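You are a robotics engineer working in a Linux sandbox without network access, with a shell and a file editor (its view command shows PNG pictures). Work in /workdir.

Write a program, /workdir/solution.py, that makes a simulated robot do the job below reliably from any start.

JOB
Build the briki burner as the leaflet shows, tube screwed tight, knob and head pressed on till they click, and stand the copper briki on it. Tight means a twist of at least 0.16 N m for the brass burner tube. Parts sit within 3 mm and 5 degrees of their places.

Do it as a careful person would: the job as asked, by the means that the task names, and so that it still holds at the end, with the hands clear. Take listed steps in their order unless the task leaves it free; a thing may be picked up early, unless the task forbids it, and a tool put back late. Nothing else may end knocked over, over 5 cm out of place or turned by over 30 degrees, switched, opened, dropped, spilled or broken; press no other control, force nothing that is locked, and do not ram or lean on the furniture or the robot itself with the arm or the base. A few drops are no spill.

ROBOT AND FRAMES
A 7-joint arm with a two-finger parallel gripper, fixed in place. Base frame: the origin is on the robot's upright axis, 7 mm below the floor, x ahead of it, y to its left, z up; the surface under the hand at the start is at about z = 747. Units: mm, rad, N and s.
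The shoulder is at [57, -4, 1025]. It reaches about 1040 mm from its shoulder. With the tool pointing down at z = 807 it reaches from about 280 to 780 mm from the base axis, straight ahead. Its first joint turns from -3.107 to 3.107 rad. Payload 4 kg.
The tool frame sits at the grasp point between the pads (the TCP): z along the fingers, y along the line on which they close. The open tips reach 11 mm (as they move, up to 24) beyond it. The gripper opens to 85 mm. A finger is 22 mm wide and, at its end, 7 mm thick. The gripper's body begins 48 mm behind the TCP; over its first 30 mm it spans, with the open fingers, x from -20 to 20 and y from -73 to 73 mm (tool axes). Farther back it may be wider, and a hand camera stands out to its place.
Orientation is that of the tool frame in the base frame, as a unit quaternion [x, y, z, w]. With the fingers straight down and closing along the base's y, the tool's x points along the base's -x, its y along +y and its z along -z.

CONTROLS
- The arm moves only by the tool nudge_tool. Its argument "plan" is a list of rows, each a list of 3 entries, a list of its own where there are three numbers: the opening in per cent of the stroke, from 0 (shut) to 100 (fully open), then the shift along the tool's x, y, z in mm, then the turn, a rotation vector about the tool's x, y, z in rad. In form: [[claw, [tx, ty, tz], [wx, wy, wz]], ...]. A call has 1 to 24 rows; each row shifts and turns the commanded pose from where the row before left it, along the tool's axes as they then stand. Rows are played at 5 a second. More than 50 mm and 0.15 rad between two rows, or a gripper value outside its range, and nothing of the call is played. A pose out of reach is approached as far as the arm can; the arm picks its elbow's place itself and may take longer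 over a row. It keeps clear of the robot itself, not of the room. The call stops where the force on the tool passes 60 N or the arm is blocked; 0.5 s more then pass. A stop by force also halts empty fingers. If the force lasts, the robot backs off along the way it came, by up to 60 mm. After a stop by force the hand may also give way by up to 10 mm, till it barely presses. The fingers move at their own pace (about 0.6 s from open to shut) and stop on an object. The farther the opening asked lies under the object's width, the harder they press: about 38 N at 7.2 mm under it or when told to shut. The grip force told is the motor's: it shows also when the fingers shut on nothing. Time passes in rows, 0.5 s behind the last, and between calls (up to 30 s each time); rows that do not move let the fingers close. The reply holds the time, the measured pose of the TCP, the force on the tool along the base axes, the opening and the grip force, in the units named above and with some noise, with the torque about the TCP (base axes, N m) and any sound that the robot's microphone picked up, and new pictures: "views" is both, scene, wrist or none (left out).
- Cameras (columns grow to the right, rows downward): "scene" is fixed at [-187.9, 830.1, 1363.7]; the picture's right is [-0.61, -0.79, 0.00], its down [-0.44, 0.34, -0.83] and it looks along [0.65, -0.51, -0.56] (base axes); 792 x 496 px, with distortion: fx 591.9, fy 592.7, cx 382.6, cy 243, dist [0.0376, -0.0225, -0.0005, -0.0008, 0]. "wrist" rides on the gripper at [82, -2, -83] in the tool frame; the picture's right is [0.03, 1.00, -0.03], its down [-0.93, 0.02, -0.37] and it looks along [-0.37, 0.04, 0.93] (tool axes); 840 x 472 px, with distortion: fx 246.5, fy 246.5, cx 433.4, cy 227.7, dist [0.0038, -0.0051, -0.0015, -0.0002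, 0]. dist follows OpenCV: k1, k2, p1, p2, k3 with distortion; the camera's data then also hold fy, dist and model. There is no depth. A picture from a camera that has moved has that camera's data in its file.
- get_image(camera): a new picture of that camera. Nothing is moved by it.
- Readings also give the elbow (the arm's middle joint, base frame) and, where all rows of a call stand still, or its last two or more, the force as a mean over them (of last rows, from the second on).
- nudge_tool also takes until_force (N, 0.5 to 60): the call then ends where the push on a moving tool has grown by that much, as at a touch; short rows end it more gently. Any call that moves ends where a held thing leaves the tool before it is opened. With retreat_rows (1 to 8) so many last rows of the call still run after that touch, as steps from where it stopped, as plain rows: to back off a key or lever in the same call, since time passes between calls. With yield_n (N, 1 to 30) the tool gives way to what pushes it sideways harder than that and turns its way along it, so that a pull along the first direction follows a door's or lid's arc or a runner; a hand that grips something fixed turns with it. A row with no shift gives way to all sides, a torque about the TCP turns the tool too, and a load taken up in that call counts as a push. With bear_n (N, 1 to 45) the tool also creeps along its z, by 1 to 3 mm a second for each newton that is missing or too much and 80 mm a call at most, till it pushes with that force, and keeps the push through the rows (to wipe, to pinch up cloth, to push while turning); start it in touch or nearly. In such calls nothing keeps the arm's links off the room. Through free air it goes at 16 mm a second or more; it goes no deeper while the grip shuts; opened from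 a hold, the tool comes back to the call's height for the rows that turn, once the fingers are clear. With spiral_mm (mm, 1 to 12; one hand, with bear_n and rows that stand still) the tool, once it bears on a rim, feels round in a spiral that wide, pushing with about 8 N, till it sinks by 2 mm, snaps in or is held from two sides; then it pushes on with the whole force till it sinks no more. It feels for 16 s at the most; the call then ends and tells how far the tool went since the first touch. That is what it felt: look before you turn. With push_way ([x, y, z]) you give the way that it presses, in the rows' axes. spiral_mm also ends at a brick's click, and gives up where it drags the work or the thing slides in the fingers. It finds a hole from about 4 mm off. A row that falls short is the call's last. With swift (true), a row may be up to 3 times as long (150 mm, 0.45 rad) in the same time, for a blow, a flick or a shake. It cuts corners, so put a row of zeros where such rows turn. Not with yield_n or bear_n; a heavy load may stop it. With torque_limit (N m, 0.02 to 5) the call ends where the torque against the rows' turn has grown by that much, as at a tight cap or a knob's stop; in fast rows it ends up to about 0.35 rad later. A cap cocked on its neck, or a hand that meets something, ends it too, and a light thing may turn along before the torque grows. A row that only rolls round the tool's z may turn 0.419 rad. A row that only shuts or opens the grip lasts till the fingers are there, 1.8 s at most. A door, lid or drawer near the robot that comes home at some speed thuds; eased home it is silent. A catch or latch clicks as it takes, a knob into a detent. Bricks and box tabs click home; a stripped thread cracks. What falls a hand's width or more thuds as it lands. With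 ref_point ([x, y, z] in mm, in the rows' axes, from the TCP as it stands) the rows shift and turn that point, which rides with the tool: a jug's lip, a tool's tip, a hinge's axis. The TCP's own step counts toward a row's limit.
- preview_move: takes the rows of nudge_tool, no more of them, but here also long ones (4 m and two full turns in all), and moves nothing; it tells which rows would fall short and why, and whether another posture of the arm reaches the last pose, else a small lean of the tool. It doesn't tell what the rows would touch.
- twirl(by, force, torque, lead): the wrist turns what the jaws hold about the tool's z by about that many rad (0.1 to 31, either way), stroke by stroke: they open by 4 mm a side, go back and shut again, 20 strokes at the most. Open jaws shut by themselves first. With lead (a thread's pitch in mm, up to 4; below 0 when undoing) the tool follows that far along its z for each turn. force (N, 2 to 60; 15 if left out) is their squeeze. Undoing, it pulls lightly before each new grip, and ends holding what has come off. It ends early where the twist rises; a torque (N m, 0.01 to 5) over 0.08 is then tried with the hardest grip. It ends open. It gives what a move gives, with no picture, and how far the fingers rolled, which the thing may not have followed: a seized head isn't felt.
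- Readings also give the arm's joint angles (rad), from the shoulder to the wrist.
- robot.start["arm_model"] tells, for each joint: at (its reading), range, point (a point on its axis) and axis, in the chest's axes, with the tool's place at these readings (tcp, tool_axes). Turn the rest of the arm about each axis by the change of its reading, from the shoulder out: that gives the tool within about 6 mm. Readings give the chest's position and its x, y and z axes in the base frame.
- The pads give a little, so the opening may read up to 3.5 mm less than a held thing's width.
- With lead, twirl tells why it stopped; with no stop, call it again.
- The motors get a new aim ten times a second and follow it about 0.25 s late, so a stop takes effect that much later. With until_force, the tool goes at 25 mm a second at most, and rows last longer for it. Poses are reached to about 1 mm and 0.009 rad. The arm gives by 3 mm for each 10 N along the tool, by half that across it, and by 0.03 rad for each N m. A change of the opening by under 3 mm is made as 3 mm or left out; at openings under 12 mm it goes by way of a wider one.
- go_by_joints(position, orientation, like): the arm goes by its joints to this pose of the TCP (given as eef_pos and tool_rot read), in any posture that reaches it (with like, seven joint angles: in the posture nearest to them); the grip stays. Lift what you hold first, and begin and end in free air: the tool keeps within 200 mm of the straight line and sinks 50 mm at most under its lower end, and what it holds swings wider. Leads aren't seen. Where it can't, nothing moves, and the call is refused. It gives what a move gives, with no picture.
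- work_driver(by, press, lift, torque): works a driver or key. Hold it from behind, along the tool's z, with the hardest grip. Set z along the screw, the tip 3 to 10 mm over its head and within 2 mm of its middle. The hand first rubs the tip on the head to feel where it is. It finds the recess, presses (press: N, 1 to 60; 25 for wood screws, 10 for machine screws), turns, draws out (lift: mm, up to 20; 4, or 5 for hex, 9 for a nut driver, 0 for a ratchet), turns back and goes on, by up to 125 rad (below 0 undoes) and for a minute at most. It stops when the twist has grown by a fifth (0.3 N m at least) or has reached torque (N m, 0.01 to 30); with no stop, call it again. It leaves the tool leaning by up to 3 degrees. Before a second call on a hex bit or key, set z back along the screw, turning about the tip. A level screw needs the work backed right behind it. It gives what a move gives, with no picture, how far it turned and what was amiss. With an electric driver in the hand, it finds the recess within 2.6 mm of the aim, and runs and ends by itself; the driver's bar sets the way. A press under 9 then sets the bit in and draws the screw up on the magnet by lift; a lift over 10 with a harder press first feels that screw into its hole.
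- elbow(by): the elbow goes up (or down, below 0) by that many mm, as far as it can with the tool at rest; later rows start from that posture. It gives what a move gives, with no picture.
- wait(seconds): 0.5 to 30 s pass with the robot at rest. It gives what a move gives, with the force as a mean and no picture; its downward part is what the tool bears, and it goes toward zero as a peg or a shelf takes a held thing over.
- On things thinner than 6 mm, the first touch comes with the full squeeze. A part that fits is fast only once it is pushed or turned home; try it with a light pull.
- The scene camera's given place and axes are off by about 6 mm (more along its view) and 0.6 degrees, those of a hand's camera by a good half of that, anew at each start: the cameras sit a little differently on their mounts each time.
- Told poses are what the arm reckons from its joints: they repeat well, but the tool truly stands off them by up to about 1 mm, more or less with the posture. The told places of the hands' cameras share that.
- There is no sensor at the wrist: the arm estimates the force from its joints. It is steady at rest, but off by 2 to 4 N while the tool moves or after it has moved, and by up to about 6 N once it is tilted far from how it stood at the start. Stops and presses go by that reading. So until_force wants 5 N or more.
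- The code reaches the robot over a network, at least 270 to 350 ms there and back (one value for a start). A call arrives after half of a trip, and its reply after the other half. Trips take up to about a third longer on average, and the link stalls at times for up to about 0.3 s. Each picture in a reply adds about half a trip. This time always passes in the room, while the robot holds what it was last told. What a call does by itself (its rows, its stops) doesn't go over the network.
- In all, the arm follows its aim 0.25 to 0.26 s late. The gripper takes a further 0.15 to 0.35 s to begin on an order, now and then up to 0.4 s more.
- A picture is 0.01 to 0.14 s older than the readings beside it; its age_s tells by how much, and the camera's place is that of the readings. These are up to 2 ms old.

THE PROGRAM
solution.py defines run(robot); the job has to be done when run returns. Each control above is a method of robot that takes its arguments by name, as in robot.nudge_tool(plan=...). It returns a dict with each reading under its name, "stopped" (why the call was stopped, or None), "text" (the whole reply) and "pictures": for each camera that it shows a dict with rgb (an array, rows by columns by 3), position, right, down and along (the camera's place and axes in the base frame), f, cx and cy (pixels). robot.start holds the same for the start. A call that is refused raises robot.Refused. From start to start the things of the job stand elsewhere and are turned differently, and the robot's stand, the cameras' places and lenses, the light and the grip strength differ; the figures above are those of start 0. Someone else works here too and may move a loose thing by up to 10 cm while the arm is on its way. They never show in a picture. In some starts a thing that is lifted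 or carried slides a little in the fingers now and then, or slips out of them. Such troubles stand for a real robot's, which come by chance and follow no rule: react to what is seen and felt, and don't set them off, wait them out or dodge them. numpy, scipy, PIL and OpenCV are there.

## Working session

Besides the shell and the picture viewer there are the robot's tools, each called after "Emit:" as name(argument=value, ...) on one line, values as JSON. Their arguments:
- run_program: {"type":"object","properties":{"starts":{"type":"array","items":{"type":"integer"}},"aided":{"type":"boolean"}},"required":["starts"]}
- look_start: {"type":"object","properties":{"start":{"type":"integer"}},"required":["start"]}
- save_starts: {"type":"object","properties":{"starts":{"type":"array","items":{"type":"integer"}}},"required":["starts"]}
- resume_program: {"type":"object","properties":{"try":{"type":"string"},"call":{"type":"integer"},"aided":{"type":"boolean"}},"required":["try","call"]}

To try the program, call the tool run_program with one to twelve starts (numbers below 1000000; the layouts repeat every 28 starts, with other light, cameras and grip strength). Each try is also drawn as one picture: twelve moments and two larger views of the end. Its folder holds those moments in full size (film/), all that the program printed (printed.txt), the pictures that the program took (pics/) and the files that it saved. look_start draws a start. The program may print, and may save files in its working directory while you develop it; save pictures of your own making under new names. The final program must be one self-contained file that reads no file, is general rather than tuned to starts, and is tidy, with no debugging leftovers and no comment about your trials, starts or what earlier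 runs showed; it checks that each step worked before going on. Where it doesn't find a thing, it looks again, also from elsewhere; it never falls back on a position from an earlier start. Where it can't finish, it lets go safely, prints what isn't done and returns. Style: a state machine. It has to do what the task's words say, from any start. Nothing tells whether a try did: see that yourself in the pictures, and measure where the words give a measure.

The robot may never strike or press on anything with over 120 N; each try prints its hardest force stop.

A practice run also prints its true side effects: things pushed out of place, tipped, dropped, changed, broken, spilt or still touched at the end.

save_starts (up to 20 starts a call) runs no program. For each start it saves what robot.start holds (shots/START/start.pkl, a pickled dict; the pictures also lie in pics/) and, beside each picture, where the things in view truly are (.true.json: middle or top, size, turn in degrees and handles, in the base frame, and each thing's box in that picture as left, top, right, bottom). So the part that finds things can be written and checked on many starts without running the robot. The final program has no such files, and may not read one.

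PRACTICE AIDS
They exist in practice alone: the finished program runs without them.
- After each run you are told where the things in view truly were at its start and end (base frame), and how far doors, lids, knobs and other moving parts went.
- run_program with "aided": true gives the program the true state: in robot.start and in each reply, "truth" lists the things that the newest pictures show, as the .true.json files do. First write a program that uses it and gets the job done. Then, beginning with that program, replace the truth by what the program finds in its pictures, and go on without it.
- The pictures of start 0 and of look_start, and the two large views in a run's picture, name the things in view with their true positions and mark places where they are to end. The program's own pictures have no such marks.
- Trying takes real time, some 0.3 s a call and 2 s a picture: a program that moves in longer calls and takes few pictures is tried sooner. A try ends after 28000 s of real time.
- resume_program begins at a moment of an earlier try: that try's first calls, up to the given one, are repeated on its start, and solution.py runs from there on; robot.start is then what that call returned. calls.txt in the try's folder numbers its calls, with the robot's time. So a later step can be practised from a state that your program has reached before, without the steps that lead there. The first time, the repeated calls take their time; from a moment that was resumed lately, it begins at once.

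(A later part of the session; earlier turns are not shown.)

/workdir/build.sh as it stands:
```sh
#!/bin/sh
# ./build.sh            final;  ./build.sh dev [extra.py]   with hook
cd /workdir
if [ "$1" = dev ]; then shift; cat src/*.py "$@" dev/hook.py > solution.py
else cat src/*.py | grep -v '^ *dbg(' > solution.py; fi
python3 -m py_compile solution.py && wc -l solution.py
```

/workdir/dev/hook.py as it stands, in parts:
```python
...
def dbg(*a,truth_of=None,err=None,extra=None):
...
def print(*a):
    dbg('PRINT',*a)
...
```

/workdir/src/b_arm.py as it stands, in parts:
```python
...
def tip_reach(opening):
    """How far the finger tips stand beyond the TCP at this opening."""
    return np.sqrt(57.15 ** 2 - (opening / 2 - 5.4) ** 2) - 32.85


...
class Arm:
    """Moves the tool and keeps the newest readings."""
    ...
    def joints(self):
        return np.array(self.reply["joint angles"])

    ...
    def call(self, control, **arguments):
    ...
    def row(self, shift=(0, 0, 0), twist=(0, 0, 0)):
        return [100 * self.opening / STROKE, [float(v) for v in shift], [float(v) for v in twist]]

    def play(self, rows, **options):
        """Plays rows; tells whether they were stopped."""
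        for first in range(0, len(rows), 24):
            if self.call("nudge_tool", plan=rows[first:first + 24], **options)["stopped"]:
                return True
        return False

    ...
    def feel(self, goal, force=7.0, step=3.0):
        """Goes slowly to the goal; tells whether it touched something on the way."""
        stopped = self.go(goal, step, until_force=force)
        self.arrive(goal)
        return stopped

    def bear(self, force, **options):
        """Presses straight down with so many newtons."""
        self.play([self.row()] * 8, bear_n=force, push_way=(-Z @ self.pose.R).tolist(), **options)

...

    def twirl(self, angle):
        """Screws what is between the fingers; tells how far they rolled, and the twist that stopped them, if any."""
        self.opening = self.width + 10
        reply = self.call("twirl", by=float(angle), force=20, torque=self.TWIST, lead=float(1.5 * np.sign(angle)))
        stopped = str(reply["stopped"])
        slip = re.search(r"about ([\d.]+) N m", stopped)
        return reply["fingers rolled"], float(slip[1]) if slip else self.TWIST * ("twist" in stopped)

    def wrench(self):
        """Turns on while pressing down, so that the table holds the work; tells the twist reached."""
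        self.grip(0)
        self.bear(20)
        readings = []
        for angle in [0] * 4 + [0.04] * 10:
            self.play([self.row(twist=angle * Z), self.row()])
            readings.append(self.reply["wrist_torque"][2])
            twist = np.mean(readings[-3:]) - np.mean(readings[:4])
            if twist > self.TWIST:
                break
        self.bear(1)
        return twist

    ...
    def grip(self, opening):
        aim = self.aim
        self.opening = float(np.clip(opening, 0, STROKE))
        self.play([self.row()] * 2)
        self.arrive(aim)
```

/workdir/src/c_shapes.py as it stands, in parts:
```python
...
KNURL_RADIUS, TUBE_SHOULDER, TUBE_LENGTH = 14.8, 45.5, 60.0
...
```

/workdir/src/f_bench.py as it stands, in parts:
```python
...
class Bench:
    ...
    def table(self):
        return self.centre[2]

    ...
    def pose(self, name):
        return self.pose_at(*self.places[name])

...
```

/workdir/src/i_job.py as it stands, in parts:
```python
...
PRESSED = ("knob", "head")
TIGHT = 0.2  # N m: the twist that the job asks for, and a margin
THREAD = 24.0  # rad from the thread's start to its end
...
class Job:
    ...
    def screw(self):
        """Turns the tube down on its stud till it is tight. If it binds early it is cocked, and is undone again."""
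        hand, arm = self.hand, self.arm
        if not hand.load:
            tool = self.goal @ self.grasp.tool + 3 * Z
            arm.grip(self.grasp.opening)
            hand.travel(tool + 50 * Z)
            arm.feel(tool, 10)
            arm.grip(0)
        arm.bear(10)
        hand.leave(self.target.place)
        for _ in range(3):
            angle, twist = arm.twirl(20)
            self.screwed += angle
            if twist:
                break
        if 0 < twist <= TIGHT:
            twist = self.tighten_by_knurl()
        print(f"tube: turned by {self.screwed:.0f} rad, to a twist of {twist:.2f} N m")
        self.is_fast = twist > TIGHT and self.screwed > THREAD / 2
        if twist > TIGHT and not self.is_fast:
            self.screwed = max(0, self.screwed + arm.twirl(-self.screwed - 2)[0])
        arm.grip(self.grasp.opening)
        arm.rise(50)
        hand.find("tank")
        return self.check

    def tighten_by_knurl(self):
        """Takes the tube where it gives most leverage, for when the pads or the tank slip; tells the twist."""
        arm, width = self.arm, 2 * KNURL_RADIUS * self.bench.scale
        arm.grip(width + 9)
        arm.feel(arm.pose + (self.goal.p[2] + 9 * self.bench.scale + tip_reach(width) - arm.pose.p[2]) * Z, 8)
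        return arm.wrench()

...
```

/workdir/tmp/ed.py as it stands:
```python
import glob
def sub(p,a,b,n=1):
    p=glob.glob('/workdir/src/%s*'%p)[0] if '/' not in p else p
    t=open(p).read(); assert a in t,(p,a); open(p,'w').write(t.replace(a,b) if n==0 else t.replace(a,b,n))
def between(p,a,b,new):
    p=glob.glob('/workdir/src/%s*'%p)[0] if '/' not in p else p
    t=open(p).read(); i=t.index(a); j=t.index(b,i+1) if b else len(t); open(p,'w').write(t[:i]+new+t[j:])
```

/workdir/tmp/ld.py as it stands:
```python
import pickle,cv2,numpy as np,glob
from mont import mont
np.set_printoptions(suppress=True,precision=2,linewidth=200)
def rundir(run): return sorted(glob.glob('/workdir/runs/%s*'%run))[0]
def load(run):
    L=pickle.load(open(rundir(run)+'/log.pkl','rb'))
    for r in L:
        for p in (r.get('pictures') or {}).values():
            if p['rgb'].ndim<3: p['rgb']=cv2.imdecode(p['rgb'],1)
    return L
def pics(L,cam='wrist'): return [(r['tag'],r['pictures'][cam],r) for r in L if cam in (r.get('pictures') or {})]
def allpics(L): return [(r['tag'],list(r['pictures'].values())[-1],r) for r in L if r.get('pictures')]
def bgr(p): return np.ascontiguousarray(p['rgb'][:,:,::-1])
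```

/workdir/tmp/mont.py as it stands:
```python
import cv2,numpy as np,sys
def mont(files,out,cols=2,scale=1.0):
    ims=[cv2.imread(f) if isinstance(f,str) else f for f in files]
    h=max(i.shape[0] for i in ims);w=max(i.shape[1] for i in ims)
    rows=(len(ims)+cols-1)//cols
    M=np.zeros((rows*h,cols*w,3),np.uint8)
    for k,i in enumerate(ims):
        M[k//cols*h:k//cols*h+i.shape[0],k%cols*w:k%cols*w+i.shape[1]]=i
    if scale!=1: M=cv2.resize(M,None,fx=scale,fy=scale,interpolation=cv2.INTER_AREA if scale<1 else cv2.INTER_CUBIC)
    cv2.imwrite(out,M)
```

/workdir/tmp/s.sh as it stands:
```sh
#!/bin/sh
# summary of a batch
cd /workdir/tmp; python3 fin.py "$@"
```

```bash
cd /workdir; tmp/s.sh 038; grep -h "PRINT" runs/038*/out.txt | sort | uniq -c | sort -rn | head -40; sed -n '/STATE screw/,/STATE check/p' runs/038_start120/out.txt | cut -c1-170
```

```text
038_start100 L16 t785 F40 snaps2 ref3 briki off0.2 yaw1 tilt0 dz 1 1 0 0 0,0,0 1
     1 tube: it slipped out of the fingers
038_start112 L0 t622 F36 snaps2 ref1 briki off1.0 yaw1 tilt0 dz 1 1 -0 -0 -1,-1,-1 -1
038_start113 L1 t602 F33 snaps2 ref1 briki off0.6 yaw0 tilt0 dz 1 1 -0 0 1,-0,1 0
038_start114 L2 t640 F43 snaps2 ref0 briki off0.7 yaw0 tilt0 dz 0 0 -1 -1 -1,-1,-1 -1
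038_start115 L3 t675 F29 snaps2 ref0 briki off0.9 yaw-1 tilt0 dz 1 1 0 0 -0,-0,-0 1
038_start116 L4 t753 F39 snaps2 ref1 briki off1.0 yaw2 tilt0 dz 1 1 -0 0 -0,-0,-0 0
     1 tube: the fingers did not close on it
     1 briki: it is no longer where it was seen
038_start117 L5 t701 F30 snaps2 ref0 briki off1.4 yaw1 tilt0 dz -0 0 -1 1 -0,-1,-1 -1
038_start118 L6 t704 F39 snaps2 ref0 briki off0.9 yaw0 tilt0 dz 1 1 -0 -0 -1,-1,-1 -0
038_start119 L7 t637 F42 snaps2 ref1 briki off1.0 yaw-1 tilt0 dz 0 1 -0 -0 0,0,0 -0
     1 stopped in row 2: the force on the tool passed its limit at 60 N (the readings are from after the stop); the c
038_start120 L8 t633 F19 snaps2 ref0 briki off1.3 yaw-1 tilt0 dz 0 1 -0 0 -1,0,-1 0
038_start121 L9 t615 F12 snaps2 ref0 briki off0.9 yaw-1 tilt0 dz 1 1 0 1 0,0,0 0
038_start122 L10 t603 F19 snaps2 ref0 briki off0.9 yaw1 tilt1 dz 0 -0 -1 -0 0,-1,0 -1
     12 PRINT tube: in its place
     12 PRINT support 3: in its place
     12 PRINT support 2: in its place
     12 PRINT support 1: in its place
     12 PRINT shield: in its place
     12 PRINT knob: clicked home
     12 PRINT head: clicked home
     12 PRINT briki: in its place
     12 PRINT The burner is built and the briki stands on it.
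      2 PRINT tube: turned by 27 rad, to a twist of 0.25 N m
      2 PRINT tube: turned by 26 rad, to a twist of 0.25 N m
      2 PRINT tube: turned by 22 rad, to a twist of 0.25 N m
      1 PRINT tube: turned by 30 rad, to a twist of 0.25 N m
      1 PRINT tube: turned by 28 rad, to a twist of 0.25 N m
      1 PRINT tube: turned by 25 rad, to a twist of 0.25 N m
      1 PRINT tube: turned by 24 rad, to a twist of 0.25 N m
      1 PRINT tube: turned by 23 rad, to a twist of 0.25 N m
      1 PRINT tube: turned by 21 rad, to a twist of 0.25 N m
      1 PRINT tube: the fingers did not close on it
      1 PRINT tube: it slipped out of the fingers
      1 PRINT briki: it is no longer where it was seen
STATE screw tube
  #95 bear<screw {'bear_n': 10} t260 [423.6, 513.5, 840.6] F [-0.6, -1.4, 9.8] w 19.8 q3 -0.01
  #96 twirl<screw {'by': 20.0, 'force': 20, 'torque': 0.25, 'lead': 1.5} t322 [423.0, 514.5, 837.1] F [1.8, -0.2, 0.5] w 29.4 q3 0.55
      | fingers rolled: 15.533
      | strokes: 6
  #97 twirl<screw {'by': 20.0, 'force': 20, 'torque': 0.25, 'lead': 1.5} t396 [422.1, 513.2, 834.4] F [0.6, 0.2, 0.0] w 29.4 q3 -0.10
      | fingers rolled: 9.756
      | strokes: 8
      | stopped: the twist at the wrist rose to the torque asked for
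PRINT tube: turned by 25 rad, to a twist of 0.25 N m
  #98 grip<screw  t397 [422.1, 513.2, 834.4] F [0.7, 0.2, -0.1] w 37.8 q3 -0.10
  #99 go<move<rise  t399 [422.1, 512.7, 885.3] F [0.8, 1.3, -0.3] w 37.8 q3 -0.11
  #100 swing<travel<look_at  t402 [392.3, 469.2, 918.8] F [1.0, -0.2, -1.6] w 37.8 q3 -0.03
spot drum (array([421.68, 513.01, 733.26]), np.float64(0.6004704898453478))
tank [-0.12 -0.16  0.   -0.07] q 0.36 n 108 shown 1.00 ERR [ 0.6 -1.1  0. ] -110.0 tilt 0
tank [-0.27 -0.24  0.    0.01] q 1.00 n 107 shown 1.00 ERR [ 0.4 -1.2  0. ] 0.0 tilt 0
STATE check tube
```

```bash
cd /workdir; grep -n twirl runs/038_start120/calls.txt runs/038_start100/calls.txt runs/036_start10[03]/calls.txt; grep -h -A3 "twirl<" runs/029*/out.txt runs/028*/out.txt | cut -c1-200 | head -70; cd tmp; python3 - <<'E'
from ld import *
import glob,os
for d in sorted(glob.glob('/workdir/runs/035*')):
    L=load(os.path.basename(d))
    print(d,[(round(r['joint angles'][6],2),r['wrist_torque'][2]) for r in L if r['tag'].startswith('wrench')])
L=load('038_start120')
for r in L:
    if r.get('name')=='twirl': print(r['text'])
E
```

```text
runs/038_start120/calls.txt:122:122 322.2 s twirl
runs/038_start120/calls.txt:123:123 395.9 s twirl
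runs/038_start100/calls.txt:146:146 380.7 s twirl
runs/038_start100/calls.txt:147:147 453.5 s twirl
runs/036_start100/calls.txt:174:174 462.7 s twirl
runs/036_start100/calls.txt:175:175 529.4 s twirl
runs/036_start103/calls.txt:127:127 346.1 s twirl
runs/036_start103/calls.txt:128:128 397.4 s twirl
/workdir/runs/035_start85 [(-0.58, 0.26), (-0.58, 0.25), (-0.58, 0.26), (-0.58, 0.26), (-0.61, 0.36), (-0.64, 0.31), (-0.68, 0.22), (-0.71, 0.28), (-0.74, 0.45), (-0.78, 0.5), (-0.81, 0.34), (-0.84, 0.44), (-0.88, 0.28), (-0.91, 0.31), (-0.02, 0.19), (-0.02, 0.19), (-0.02, 0.18), (-0.02, 0.19), (-0.05, 0.17), (-0.09, 0.25), (-0.12, 0.32), (-0.15, 0.3), (-0.18, 0.52), (-0.21, 0.61)]
/workdir/runs/035_start97 [(-0.43, 0.13), (-0.43, 0.13), (-0.43, 0.13), (-0.43, 0.13), (-0.46, 0.31), (-0.49, 0.18), (-0.52, 0.21), (-0.56, 0.26), (-0.58, 0.22), (-0.62, 0.24), (-0.66, 0.16), (-0.68, 0.26), (-0.71, 0.56), (-0.73, 0.69)]
/workdir/runs/035_start98 [(-1.78, 0.12), (-1.78, 0.12), (-1.78, 0.14), (-1.78, 0.13), (-1.8, 0.32), (-1.83, 0.21), (-1.87, 0.29), (-1.9, 0.28), (-1.93, 0.43), (-1.96, 0.46)]
time: 322.2
eef_pos: [423.0, 514.5, 837.1]
tool_rot: [-0.469, 0.883, 0.0, 0.001]
force: [1.8, -0.2, 0.5]
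mean force: [1.33, -0.36, -0.33]
wrist_torque: [-0.03, 0.25, -0.12]
grip_width: 29.4
grip_force: 0.0
joint angles: [1.183, 0.979, 0.545, 1.052, -0.475, 1.22, -2.852]
elbow: [198.0, 323.2, 1257.1]
chest position: [-0.1, 0.1, 1024.8]
chest axes: [[1.0, 0.0, 0.0], [0.0, 1.0, 0.0], [0.0, 0.0, 1.0]]
fingers rolled: 15.533
strokes: 6
time: 395.9
eef_pos: [422.1, 513.2, 834.4]
tool_rot: [0.95, 0.312, 0.002, -0.001]
force: [0.6, 0.2, 0.0]
mean force: [0.56, 0.22, -0.06]
wrist_torque: [-0.08, 0.06, -0.15]
grip_width: 29.4
grip_force: 0.1
joint angles: [0.909, 0.946, -0.105, 1.049, 0.094, 1.148, -0.375]
elbow: [273.9, 265.9, 1270.9]
chest position: [-0.1, 0.1, 1024.8]
chest axes: [[1.0, 0.0, 0.0], [0.0, 1.0, 0.0], [0.0, 0.0, 1.0]]
fingers rolled: 9.756
strokes: 8
stopped: the twist at the wrist rose to the torque asked for
```

```bash
cd /workdir; cat > dev/tw.py <<'E'

def run(robot):
    arm=Arm(robot)
    def tell(tag):
        r=robot.get_image(camera='scene');T={t['name'].split()[-1]:t for t in r['truth']}
        dbg('TELL',tag,[(k,T[k]['yaw'],T[k]['centre']) for k in ('tank','tube') if k in T],'rel',(T['tube']['yaw']-T['tank']['yaw'])%360 if 'tube' in T else None)
    def tw(**k):
        arm.opening=30;arm.call('twirl',**k)
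    tell('start')
    tw(by=20.,force=20,torque=.1,lead=1.5);tell('seat')
    arm.grip(0);arm.bear(15);tell('borne')
    tw(by=.4,force=40,torque=.25,lead=1.5);tell('second')
    arm.grip(0);arm.bear(15)
    tw(by=.4,force=40,torque=.25,lead=1.5);tell('third')
    arm.grip(0);arm.bear(15)
    tw(by=.4,force=40,torque=.35,lead=1.5);tell('fourth')
E
./build.sh dev dev/tw.py
```

```text
2105 solution.py
```

Emit:
resume_program(try="038_start120", call=122, aided=true)

```text
start 120: the program ran to its end; ended at 395 s after 16 calls; force stops 0; side effects: the hand isn't clear of burner tube; picture: runs/039_start120/film.png
truly, at the start (base frame, mm): blue burner tank middle [424.0, 516.0, 768.0], turned 77.0 degrees; steel wind shield middle [313.0, 265.0, 742.0], turned -113.0 degrees; black pot support middle [413.0, 165.0, 785.0], turned -39.0 degrees; black pot support middle [438.0, 195.0, 785.0], turned -39.0 degrees; black pot support middle [462.0, 225.0, 785.0], turned -39.0 degrees; copper briki middle [662.0, 308.0, 784.0], turned 10.0 degrees; black valve knob middle [548.0, 375.0, 743.0], turned 130.0 degrees; brass burner tube middle [305.0, 426.0, 746.0], turned 47.0 degrees; brass burner head middle [357.0, 332.0, 743.0], turned 32.0 degrees; kitchen roll middle [646.0, 92.0, 849.0], turned -42.0 degrees; small parts block middle [450.0, 185.0, 746.0], turned -39.0 degrees
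truly, at the end (base frame, mm): blue burner tank middle [420.0, 516.0, 768.0], turned 18.0 degrees; steel wind shield middle [313.0, 265.0, 742.0], turned -113.0 degrees; black pot support middle [413.0, 165.0, 785.0], turned -39.0 degrees; black pot support middle [438.0, 195.0, 785.0], turned -39.0 degrees; black pot support middle [462.0, 225.0, 785.0], turned -39.0 degrees; copper briki middle [662.0, 308.0, 784.0], turned 10.0 degrees; black valve knob middle [435.0, 472.0, 789.0], turned 29.0 degrees; brass burner tube middle [420.0, 516.0, 819.0], turned -27.0 degrees; brass burner head middle [357.0, 332.0, 743.0], turned 32.0 degrees; blue trough lid middle [267.0, 602.0, 749.0], turned 59.0 degrees; batter sieve middle [199.0, 627.0, 744.0], turned 59.0 degrees; briki burner leaflet middle [693.0, 592.0, 860.0], turned -42.0 degrees; tumbler middle [382.0, 799.0, 780.0], turned -172.0 degrees; small parts block middle [450.0, 185.0, 746.0], turned -39.0 degrees; batter trough middle [135.0, 702.0, 759.0], turned 47.0 degrees; pepper mill middle [499.0, 910.0, 824.0], turned -38.0 degrees
```

```bash
cd /workdir; cut -c1-200 runs/039*/out.txt
```

```text
TELL start [('tank', 74.0, [422.0, 515.0, 768.0]), ('tube', 5.0, [422.0, 515.0, 821.0])] rel 291.0
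  #1 tw {'by': 20.0, 'force': 20, 'torque': 0.1, 'lead': 1.5} t362 [422.5, 514.4, 835.2] F [0.4, -0.3, 0.5] w 29.4 q3 0.16
      | fingers rolled: 5.603
      | strokes: 4
      | stopped: the twist at the wrist rose to the torque asked for
TELL seat [('tank', 70.0, [421.0, 516.0, 768.0]), ('tube', 40.0, [421.0, 516.0, 819.0])] rel 330.0
  #2 grip  t364 [422.5, 514.4, 835.2] F [0.5, -0.4, 0.7] w 19.8 q3 0.16
  #3 bear {'bear_n': 15} t366 [422.5, 514.4, 835.2] F [-2.6, -4.8, 14.7] w 19.8 q3 0.16
TELL borne [('tank', 70.0, [421.0, 516.0, 768.0]), ('tube', 40.0, [421.0, 516.0, 819.0])] rel 330.0
  #4 tw {'by': 0.4, 'force': 40, 'torque': 0.25, 'lead': 1.5} t372 [422.2, 513.4, 835.2] F [0.8, 1.1, 0.5] w 29.4 q3 0.26
      | fingers rolled: 0.401
      | strokes: 1
TELL second [('tank', 63.0, [420.0, 516.0, 768.0]), ('tube', 17.0, [420.0, 516.0, 819.0])] rel 314.0
  #5 grip  t374 [421.9, 513.2, 835.3] F [-0.8, -0.3, 1.5] w 19.8 q3 0.26
  #6 bear {'bear_n': 15} t377 [421.9, 513.2, 835.3] F [-3.5, -4.2, 15.3] w 19.8 q3 0.25
  #7 tw {'by': 0.4, 'force': 40, 'torque': 0.25, 'lead': 1.5} t384 [421.5, 513.2, 836.3] F [1.1, -1.0, 1.0] w 29.4 q3 0.34
      | fingers rolled: 0.401
      | strokes: 1
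TELL third [('tank', 41.0, [420.0, 516.0, 768.0]), ('tube', -5.0, [420.0, 516.0, 819.0])] rel 314.0
  #8 grip  t386 [421.5, 513.2, 836.5] F [1.0, -1.1, 1.1] w 19.8 q3 0.34
  #9 bear {'bear_n': 15} t388 [421.5, 513.2, 836.4] F [-2.0, -5.5, 15.4] w 19.8 q3 0.34
  #10 tw {'by': 0.4, 'force': 40, 'torque': 0.35, 'lead': 1.5} t394 [421.3, 512.9, 836.4] F [0.3, -0.8, 0.9] w 29.4 q3 0.43
      | fingers rolled: 0.401
      | strokes: 1
TELL fourth [('tank', 18.0, [420.0, 516.0, 768.0]), ('tube', -27.0, [420.0, 516.0, 819.0])] rel 315.0
```

```bash
cd /workdir; python3 - <<'E'
s=open('dev/tw.py').read()
s=s[:s.index("    arm.grip(0);arm.bear(15);tell('borne')")]+'''    def steps(n,a):
        for i in range(n):
            arm.play([arm.row(twist=a*(i>0)*Z),arm.row()]);dbg('TELL T',arm.reply['wrist_torque'][2],arm.joints[6])
            if i%2==0: tell(i)
    arm.grip(0);arm.bear(20);steps(13,.04)
    arm.bear(1);s=.9;width=2*KNURL_RADIUS*s
    arm.grip(width+9)
    arm.feel(arm.pose+(733.3+(62.7+9)*s+tip_reach(width)-arm.pose.p[2])*Z,8)
    arm.grip(0);arm.bear(20);steps(7,.015)
'''
open('dev/tw.py','w').write(s)
E
./build.sh dev dev/tw.py
```

```text
2108 solution.py
```

Emit:
resume_program(try="038_start120", call=122, aided=true)

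```text
start 120: the program ran to its end; ended at 404 s after 41 calls; force stops 0; side effects: burner tube is still touched; picture: runs/040_start120/film.png
truly, at the start (base frame, mm): blue burner tank middle [424.0, 516.0, 768.0], turned 77.0 degrees; steel wind shield middle [313.0, 265.0, 742.0], turned -113.0 degrees; black pot support middle [413.0, 165.0, 785.0], turned -39.0 degrees; black pot support middle [438.0, 195.0, 785.0], turned -39.0 degrees; black pot support middle [462.0, 225.0, 785.0], turned -39.0 degrees; copper briki middle [662.0, 308.0, 784.0], turned 10.0 degrees; black valve knob middle [548.0, 375.0, 743.0], turned 130.0 degrees; brass burner tube middle [305.0, 426.0, 746.0], turned 47.0 degrees; brass burner head middle [357.0, 332.0, 743.0], turned 32.0 degrees; kitchen roll middle [646.0, 92.0, 849.0], turned -42.0 degrees; small parts block middle [450.0, 185.0, 746.0], turned -39.0 degrees
truly, at the end (base frame, mm): blue burner tank middle [422.0, 518.0, 768.0], turned 68.0 degrees; steel wind shield middle [313.0, 265.0, 742.0], turned -113.0 degrees; black pot support middle [413.0, 165.0, 785.0], turned -39.0 degrees; black pot support middle [438.0, 195.0, 785.0], turned -39.0 degrees; black pot support middle [462.0, 225.0, 785.0], turned -39.0 degrees; copper briki middle [662.0, 308.0, 784.0], turned 10.0 degrees; black valve knob middle [464.0, 500.0, 789.0], turned 78.0 degrees; brass burner tube middle [422.0, 518.0, 819.0], turned 22.0 degrees; brass burner head middle [357.0, 332.0, 743.0], turned 32.0 degrees; blue trough lid middle [267.0, 602.0, 749.0], turned 59.0 degrees; batter sieve middle [199.0, 627.0, 744.0], turned 59.0 degrees; briki burner leaflet middle [693.0, 592.0, 860.0],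 turned -42.0 degrees; tumbler middle [382.0, 799.0, 780.0], turned -172.0 degrees; small parts block middle [450.0, 185.0, 746.0], turned -39.0 degrees; batter trough middle [135.0, 702.0, 759.0], turned 47.0 degrees; pepper mill middle [499.0, 910.0, 824.0], turned -38.0 degrees
```

```bash
cd /workdir; grep "TELL\||\|bear\|grip" runs/040*/out.txt | cut -c1-150
```

```text
TELL start [('tank', 74.0, [422.0, 515.0, 768.0]), ('tube', 5.0, [422.0, 515.0, 821.0])] rel 291.0
      | fingers rolled: 5.603
      | strokes: 4
      | stopped: the twist at the wrist rose to the torque asked for
TELL seat [('tank', 72.0, [422.0, 516.0, 768.0]), ('tube', 42.0, [422.0, 516.0, 819.0])] rel 330.0
  #2 grip  t363 [422.9, 513.9, 836.7] F [0.2, 0.1, 0.8] w 19.8 q3 0.15
  #3 bear {'bear_n': 20} t365 [423.0, 513.9, 836.6] F [-3.8, -5.6, 19.2] w 19.8 q3 0.15
TELL T -0.06 -1.351
TELL 0 [('tank', 72.0, [422.0, 516.0, 768.0]), ('tube', 42.0, [422.0, 516.0, 819.0])] rel 330.0
TELL T 0.11 -1.382
TELL T 0.09 -1.417
TELL 2 [('tank', 72.0, [422.0, 516.0, 768.0]), ('tube', 38.0, [422.0, 516.0, 819.0])] rel 326.0
TELL T 0.13 -1.452
TELL T 0.13 -1.489
TELL 4 [('tank', 72.0, [422.0, 516.0, 768.0]), ('tube', 34.0, [422.0, 516.0, 819.0])] rel 322.0
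TELL T 0.15 -1.522
TELL T 0.18 -1.557
TELL 6 [('tank', 72.0, [422.0, 516.0, 768.0]), ('tube', 29.0, [422.0, 516.0, 819.0])] rel 317.0
TELL T 0.18 -1.593
TELL T 0.19 -1.623
TELL 8 [('tank', 72.0, [422.0, 516.0, 768.0]), ('tube', 26.0, [422.0, 516.0, 819.0])] rel 314.0
TELL T 0.22 -1.662
TELL T 0.12 -1.698
TELL 10 [('tank', 71.0, [422.0, 517.0, 768.0]), ('tube', 25.0, [422.0, 517.0, 819.0])] rel 314.0
TELL T 0.15 -1.731
TELL T 0.23 -1.765
TELL 12 [('tank', 71.0, [422.0, 517.0, 768.0]), ('tube', 25.0, [422.0, 517.0, 819.0])] rel 314.0
  #17 bear {'bear_n': 1} t386 [423.2, 515.0, 835.4] F [1.8, 2.0, 1.7] w 19.8 q3 0.26
  #18 grip  t388 [422.6, 514.5, 835.1] F [0.2, -0.1, 0.1] w 35.5 q3 0.26
  #20 grip  t391 [422.6, 514.2, 821.4] F [2.3, 1.2, 0.6] w 26.9 q3 0.26
  #21 bear {'bear_n': 20} t394 [422.6, 514.2, 821.3] F [-1.7, -4.3, 20.0] w 26.9 q3 0.26
TELL T 0.08 -1.772
TELL 0 [('tank', 70.0, [421.0, 516.0, 768.0]), ('tube', 25.0, [421.0, 516.0, 819.0])] rel 315.0
TELL T 0.23 -1.777
TELL T 0.24 -1.787
TELL 2 [('tank', 69.0, [422.0, 517.0, 768.0]), ('tube', 24.0, [422.0, 517.0, 819.0])] rel 315.0
TELL T 0.34 -1.806
TELL T 0.42 -1.815
TELL 4 [('tank', 68.0, [422.0, 518.0, 768.0]), ('tube', 23.0, [422.0, 518.0, 819.0])] rel 315.0
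TELL T 0.39 -1.829
TELL T 0.5 -1.84
TELL 6 [('tank', 68.0, [422.0, 518.0, 768.0]), ('tube', 22.0, [422.0, 518.0, 819.0])] rel 314.0
```

```bash
cd /workdir; grep -n twirl runs/038_start112/calls.txt; python3 - <<'E'
s=open('dev/tw.py').read()
s=s[:s.index("    tw(by=20.")]+'''    tw(by=20.,force=20,torque=.15,lead=1.5);tell('seat')
    tw(by=.35,force=20,torque=.25,lead=1.5);tell('second')
    tw(by=.35,force=40,torque=.25,lead=1.5);tell('third')
    tw(by=.5,force=20,torque=.25,lead=1.5);tell('fourth')
'''
open('dev/tw.py','w').write(s)
E
./build.sh dev dev/tw.py
```

```text
109:109 305.9 s twirl
110:110 356.6 s twirl
2102 solution.py
```

Emit:
resume_program(try="038_start112", call=109, aided=true)

```text
start 112: the program ran to its end; ended at 396 s after 9 calls; force stops 0; side effects: the hand isn't clear of burner tube; picture: runs/041_start112/film.png
truly, at the start (base frame, mm): blue burner tank middle [469.0, 463.0, 785.0], turned -52.0 degrees; steel wind shield middle [198.0, 496.0, 756.0], turned -61.0 degrees; black pot support middle [535.0, 336.0, 804.0], turned -27.0 degrees; black pot support middle [554.0, 374.0, 804.0], turned -27.0 degrees; black pot support middle [574.0, 412.0, 804.0], turned -27.0 degrees; copper briki middle [317.0, 340.0, 803.0], turned -100.0 degrees; black valve knob middle [252.0, 387.0, 757.0], turned -21.0 degrees; brass burner tube middle [349.0, 538.0, 760.0], turned 141.0 degrees; brass burner head middle [387.0, 581.0, 757.0], turned 62.0 degrees; blue trough lid middle [212.0, 642.0, 762.0], turned 46.0 degrees; small parts block middle [570.0, 366.0, 761.0], turned -27.0 degrees
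truly, at the end (base frame, mm): blue burner tank middle [469.0, 462.0, 785.0], turned -52.0 degrees; steel wind shield middle [198.0, 496.0, 756.0], turned -61.0 degrees; black pot support middle [535.0, 336.0, 804.0], turned -27.0 degrees; black pot support middle [554.0, 374.0, 804.0], turned -27.0 degrees; black pot support middle [574.0, 412.0, 804.0], turned -27.0 degrees; copper briki middle [317.0, 340.0, 803.0], turned -100.0 degrees; black valve knob middle [428.0, 430.0, 809.0], turned -135.0 degrees; brass burner tube middle [469.0, 462.0, 842.0], turned -44.0 degrees; brass burner head middle [387.0, 581.0, 757.0], turned 62.0 degrees; small parts block middle [570.0, 366.0, 761.0], turned -27.0 degrees; briki burner leaflet middle [665.0, 698.0, 888.0], turned -46.0 degrees; blue trough lid middle [212.0, 642.0, 762.0], turned 46.0 degrees; batter sieve middle [151.0, 751.0, 757.0], turned 50.0 degrees
```

Emit:
resume_program(try="038_start120", call=122, aided=true)

```text
start 120: the program ran to its end; ended at 392 s after 9 calls; force stops 0; side effects: the hand isn't clear of burner tube; picture: runs/042_start120/film.png
truly, at the start (base frame, mm): blue burner tank middle [424.0, 516.0, 768.0], turned 77.0 degrees; steel wind shield middle [313.0, 265.0, 742.0], turned -113.0 degrees; black pot support middle [413.0, 165.0, 785.0], turned -39.0 degrees; black pot support middle [438.0, 195.0, 785.0], turned -39.0 degrees; black pot support middle [462.0, 225.0, 785.0], turned -39.0 degrees; copper briki middle [662.0, 308.0, 784.0], turned 10.0 degrees; black valve knob middle [548.0, 375.0, 743.0], turned 130.0 degrees; brass burner tube middle [305.0, 426.0, 746.0], turned 47.0 degrees; brass burner head middle [357.0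, 332.0, 743.0], turned 32.0 degrees; kitchen roll middle [646.0, 92.0, 849.0], turned -42.0 degrees; small parts block middle [450.0, 185.0, 746.0], turned -39.0 degrees
truly, at the end (base frame, mm): blue burner tank middle [423.0, 515.0, 768.0], turned -17.0 degrees; steel wind shield middle [313.0, 265.0, 742.0], turned -113.0 degrees; black pot support middle [413.0, 165.0, 785.0], turned -39.0 degrees; black pot support middle [438.0, 195.0, 785.0], turned -39.0 degrees; black pot support middle [462.0, 225.0, 785.0], turned -39.0 degrees; copper briki middle [662.0, 308.0, 784.0], turned 10.0 degrees; black valve knob middle [409.0, 471.0, 789.0], turned -7.0 degrees; brass burner tube middle [423.0, 515.0, 819.0], turned -63.0 degrees; brass burner head middle [357.0, 332.0, 743.0], turned 32.0 degrees; blue trough lid middle [267.0, 602.0, 749.0], turned 59.0 degrees; batter sieve middle [199.0, 627.0, 744.0], turned 59.0 degrees; briki burner leaflet middle [693.0, 592.0, 860.0], turned -42.0 degrees; tumbler middle [382.0, 799.0, 780.0], turned -172.0 degrees; small parts block middle [450.0, 185.0, 746.0], turned -39.0 degrees; batter trough middle [135.0, 702.0, 759.0], turned 47.0 degrees; pepper mill middle [499.0, 910.0, 824.0], turned -38.0 degrees
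```

```bash
cd /workdir; cut -c1-160 runs/04[12]*/out.txt
```

```text
TELL start [('tank', -52.0, [469.0, 462.0, 785.0]), ('tube', -1.0, [469.0, 462.0, 844.0])] rel 51.0
  #1 tw {'by': 20.0, 'force': 20, 'torque': 0.15, 'lead': 1.5} t356 [469.1, 461.9, 860.4] F [0.0, 0.7, 0.4] w 34.6 q3 -0.26
      | fingers rolled: 6.772
      | strokes: 5
      | stopped: the twist at the wrist rose to the torque asked for
TELL seat [('tank', -52.0, [469.0, 462.0, 785.0]), ('tube', -33.0, [469.0, 462.0, 842.0])] rel 19.0
  #2 tw {'by': 0.35, 'force': 20, 'torque': 0.25, 'lead': 1.5} t370 [469.1, 462.2, 860.5] F [0.8, 1.2, -0.2] w 34.6 q3 -0.19
      | fingers rolled: 0.192
      | strokes: 2
      | stopped: the twist at the wrist rose to the torque asked for
TELL second [('tank', -52.0, [469.0, 462.0, 785.0]), ('tube', -43.0, [469.0, 462.0, 842.0])] rel 9.0
  #3 tw {'by': 0.35, 'force': 40, 'torque': 0.25, 'lead': 1.5} t383 [469.0, 462.1, 860.6] F [1.2, 1.3, 0.0] w 34.6 q3 -0.18
      | fingers rolled: 0.017
      | strokes: 2
      | stopped: the twist at the wrist rose to the torque asked for
TELL third [('tank', -52.0, [469.0, 462.0, 785.0]), ('tube', -44.0, [469.0, 462.0, 842.0])] rel 8.0
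  #4 tw {'by': 0.5, 'force': 20, 'torque': 0.25, 'lead': 1.5} t395 [469.0, 462.2, 860.8] F [0.8, 0.1, 0.2] w 34.6 q3 -0.16
      | fingers rolled: 0.017
      | strokes: 2
      | stopped: the twist at the wrist rose to the torque asked for
TELL fourth [('tank', -52.0, [469.0, 462.0, 785.0]), ('tube', -44.0, [469.0, 462.0, 842.0])] rel 8.0
TELL start [('tank', 74.0, [422.0, 515.0, 768.0]), ('tube', 5.0, [422.0, 515.0, 821.0])] rel 291.0
  #1 tw {'by': 20.0, 'force': 20, 'torque': 0.15, 'lead': 1.5} t363 [423.5, 513.5, 836.1] F [1.4, 0.8, 0.9] w 29.4 q3 0.38
      | fingers rolled: 5.585
      | strokes: 4
      | stopped: the twist at the wrist rose to the torque asked for
TELL seat [('tank', 44.0, [422.0, 515.0, 768.0]), ('tube', 5.0, [422.0, 515.0, 819.0])] rel 321.0
  #2 tw {'by': 0.35, 'force': 20, 'torque': 0.25, 'lead': 1.5} t370 [423.3, 513.3, 836.1] F [0.7, 0.5, 0.8] w 29.4 q3 0.46
      | fingers rolled: 0.349
      | strokes: 1
TELL second [('tank', 30.0, [422.0, 515.0, 768.0]), ('tube', -15.0, [422.0, 515.0, 819.0])] rel 315.0
  #3 tw {'by': 0.35, 'force': 40, 'torque': 0.25, 'lead': 1.5} t384 [423.2, 513.1, 836.4] F [0.8, 1.0, -0.6] w 29.4 q3 0.36
      | fingers rolled: 0.349
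      | strokes: 1
TELL third [('tank', 11.0, [422.0, 515.0, 768.0]), ('tube', -35.0, [422.0, 515.0, 819.0])] rel 314.0
  #4 tw {'by': 0.5, 'force': 20, 'torque': 0.25, 'lead': 1.5} t391 [423.5, 513.1, 835.9] F [1.7, 0.3, 0.9] w 29.4 q3 0.47
      | fingers rolled: 0.506
      | strokes: 1
TELL fourth [('tank', -17.0, [423.0, 515.0, 768.0]), ('tube', -63.0, [423.0, 515.0, 819.0])] rel 314.0
```

```bash
cd /workdir/tmp && python3 - <<'E'
from ed import *
sub('b_','def twirl(self, angle):','def twirl(self, angle, torque=TWIST):')
sub('b_','force=20, torque=self.TWIST,','force=20, torque=torque,')
sub('b_','else self.TWIST * ("twist" in stopped)','else torque * ("twist" in stopped)')
sub('b_','[0] * 4 + [0.04] * 10','[0] * 4 + [0.025] * 16')
sub('i_','''            angle, twist = arm.twirl(20)
            self.screwed += angle
            if twist:
                break
        if 0 < twist <= TIGHT:
            twist = self.tighten_by_knurl()
''','''            angle, twist = arm.twirl(20, SEATED)
            self.screwed += angle
            if twist:
                twist = self.tighten()
                break
''')
between('i_','    def tighten_by_knurl(self):','        arm.grip(width + 9)','''    def tighten(self):
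        """Gives the seated tube a short last turn, and tells the twist.

        If the pads or the tank slip, takes the tube by its knurl and presses the tank onto the table.
        """
        arm, width = self.arm, 2 * KNURL_RADIUS * self.bench.scale
        twist = arm.twirl(0.45)[1]
        if twist > TIGHT:
            return twist
''')
sub('i_','''TIGHT = 0.2  #''','''SEATED = 0.1  # N m: the twist that tells that the tube has run down its thread
TIGHT = 0.2  #''')
E
cd .. && ./build.sh dev
```

```text
2095 solution.py
```

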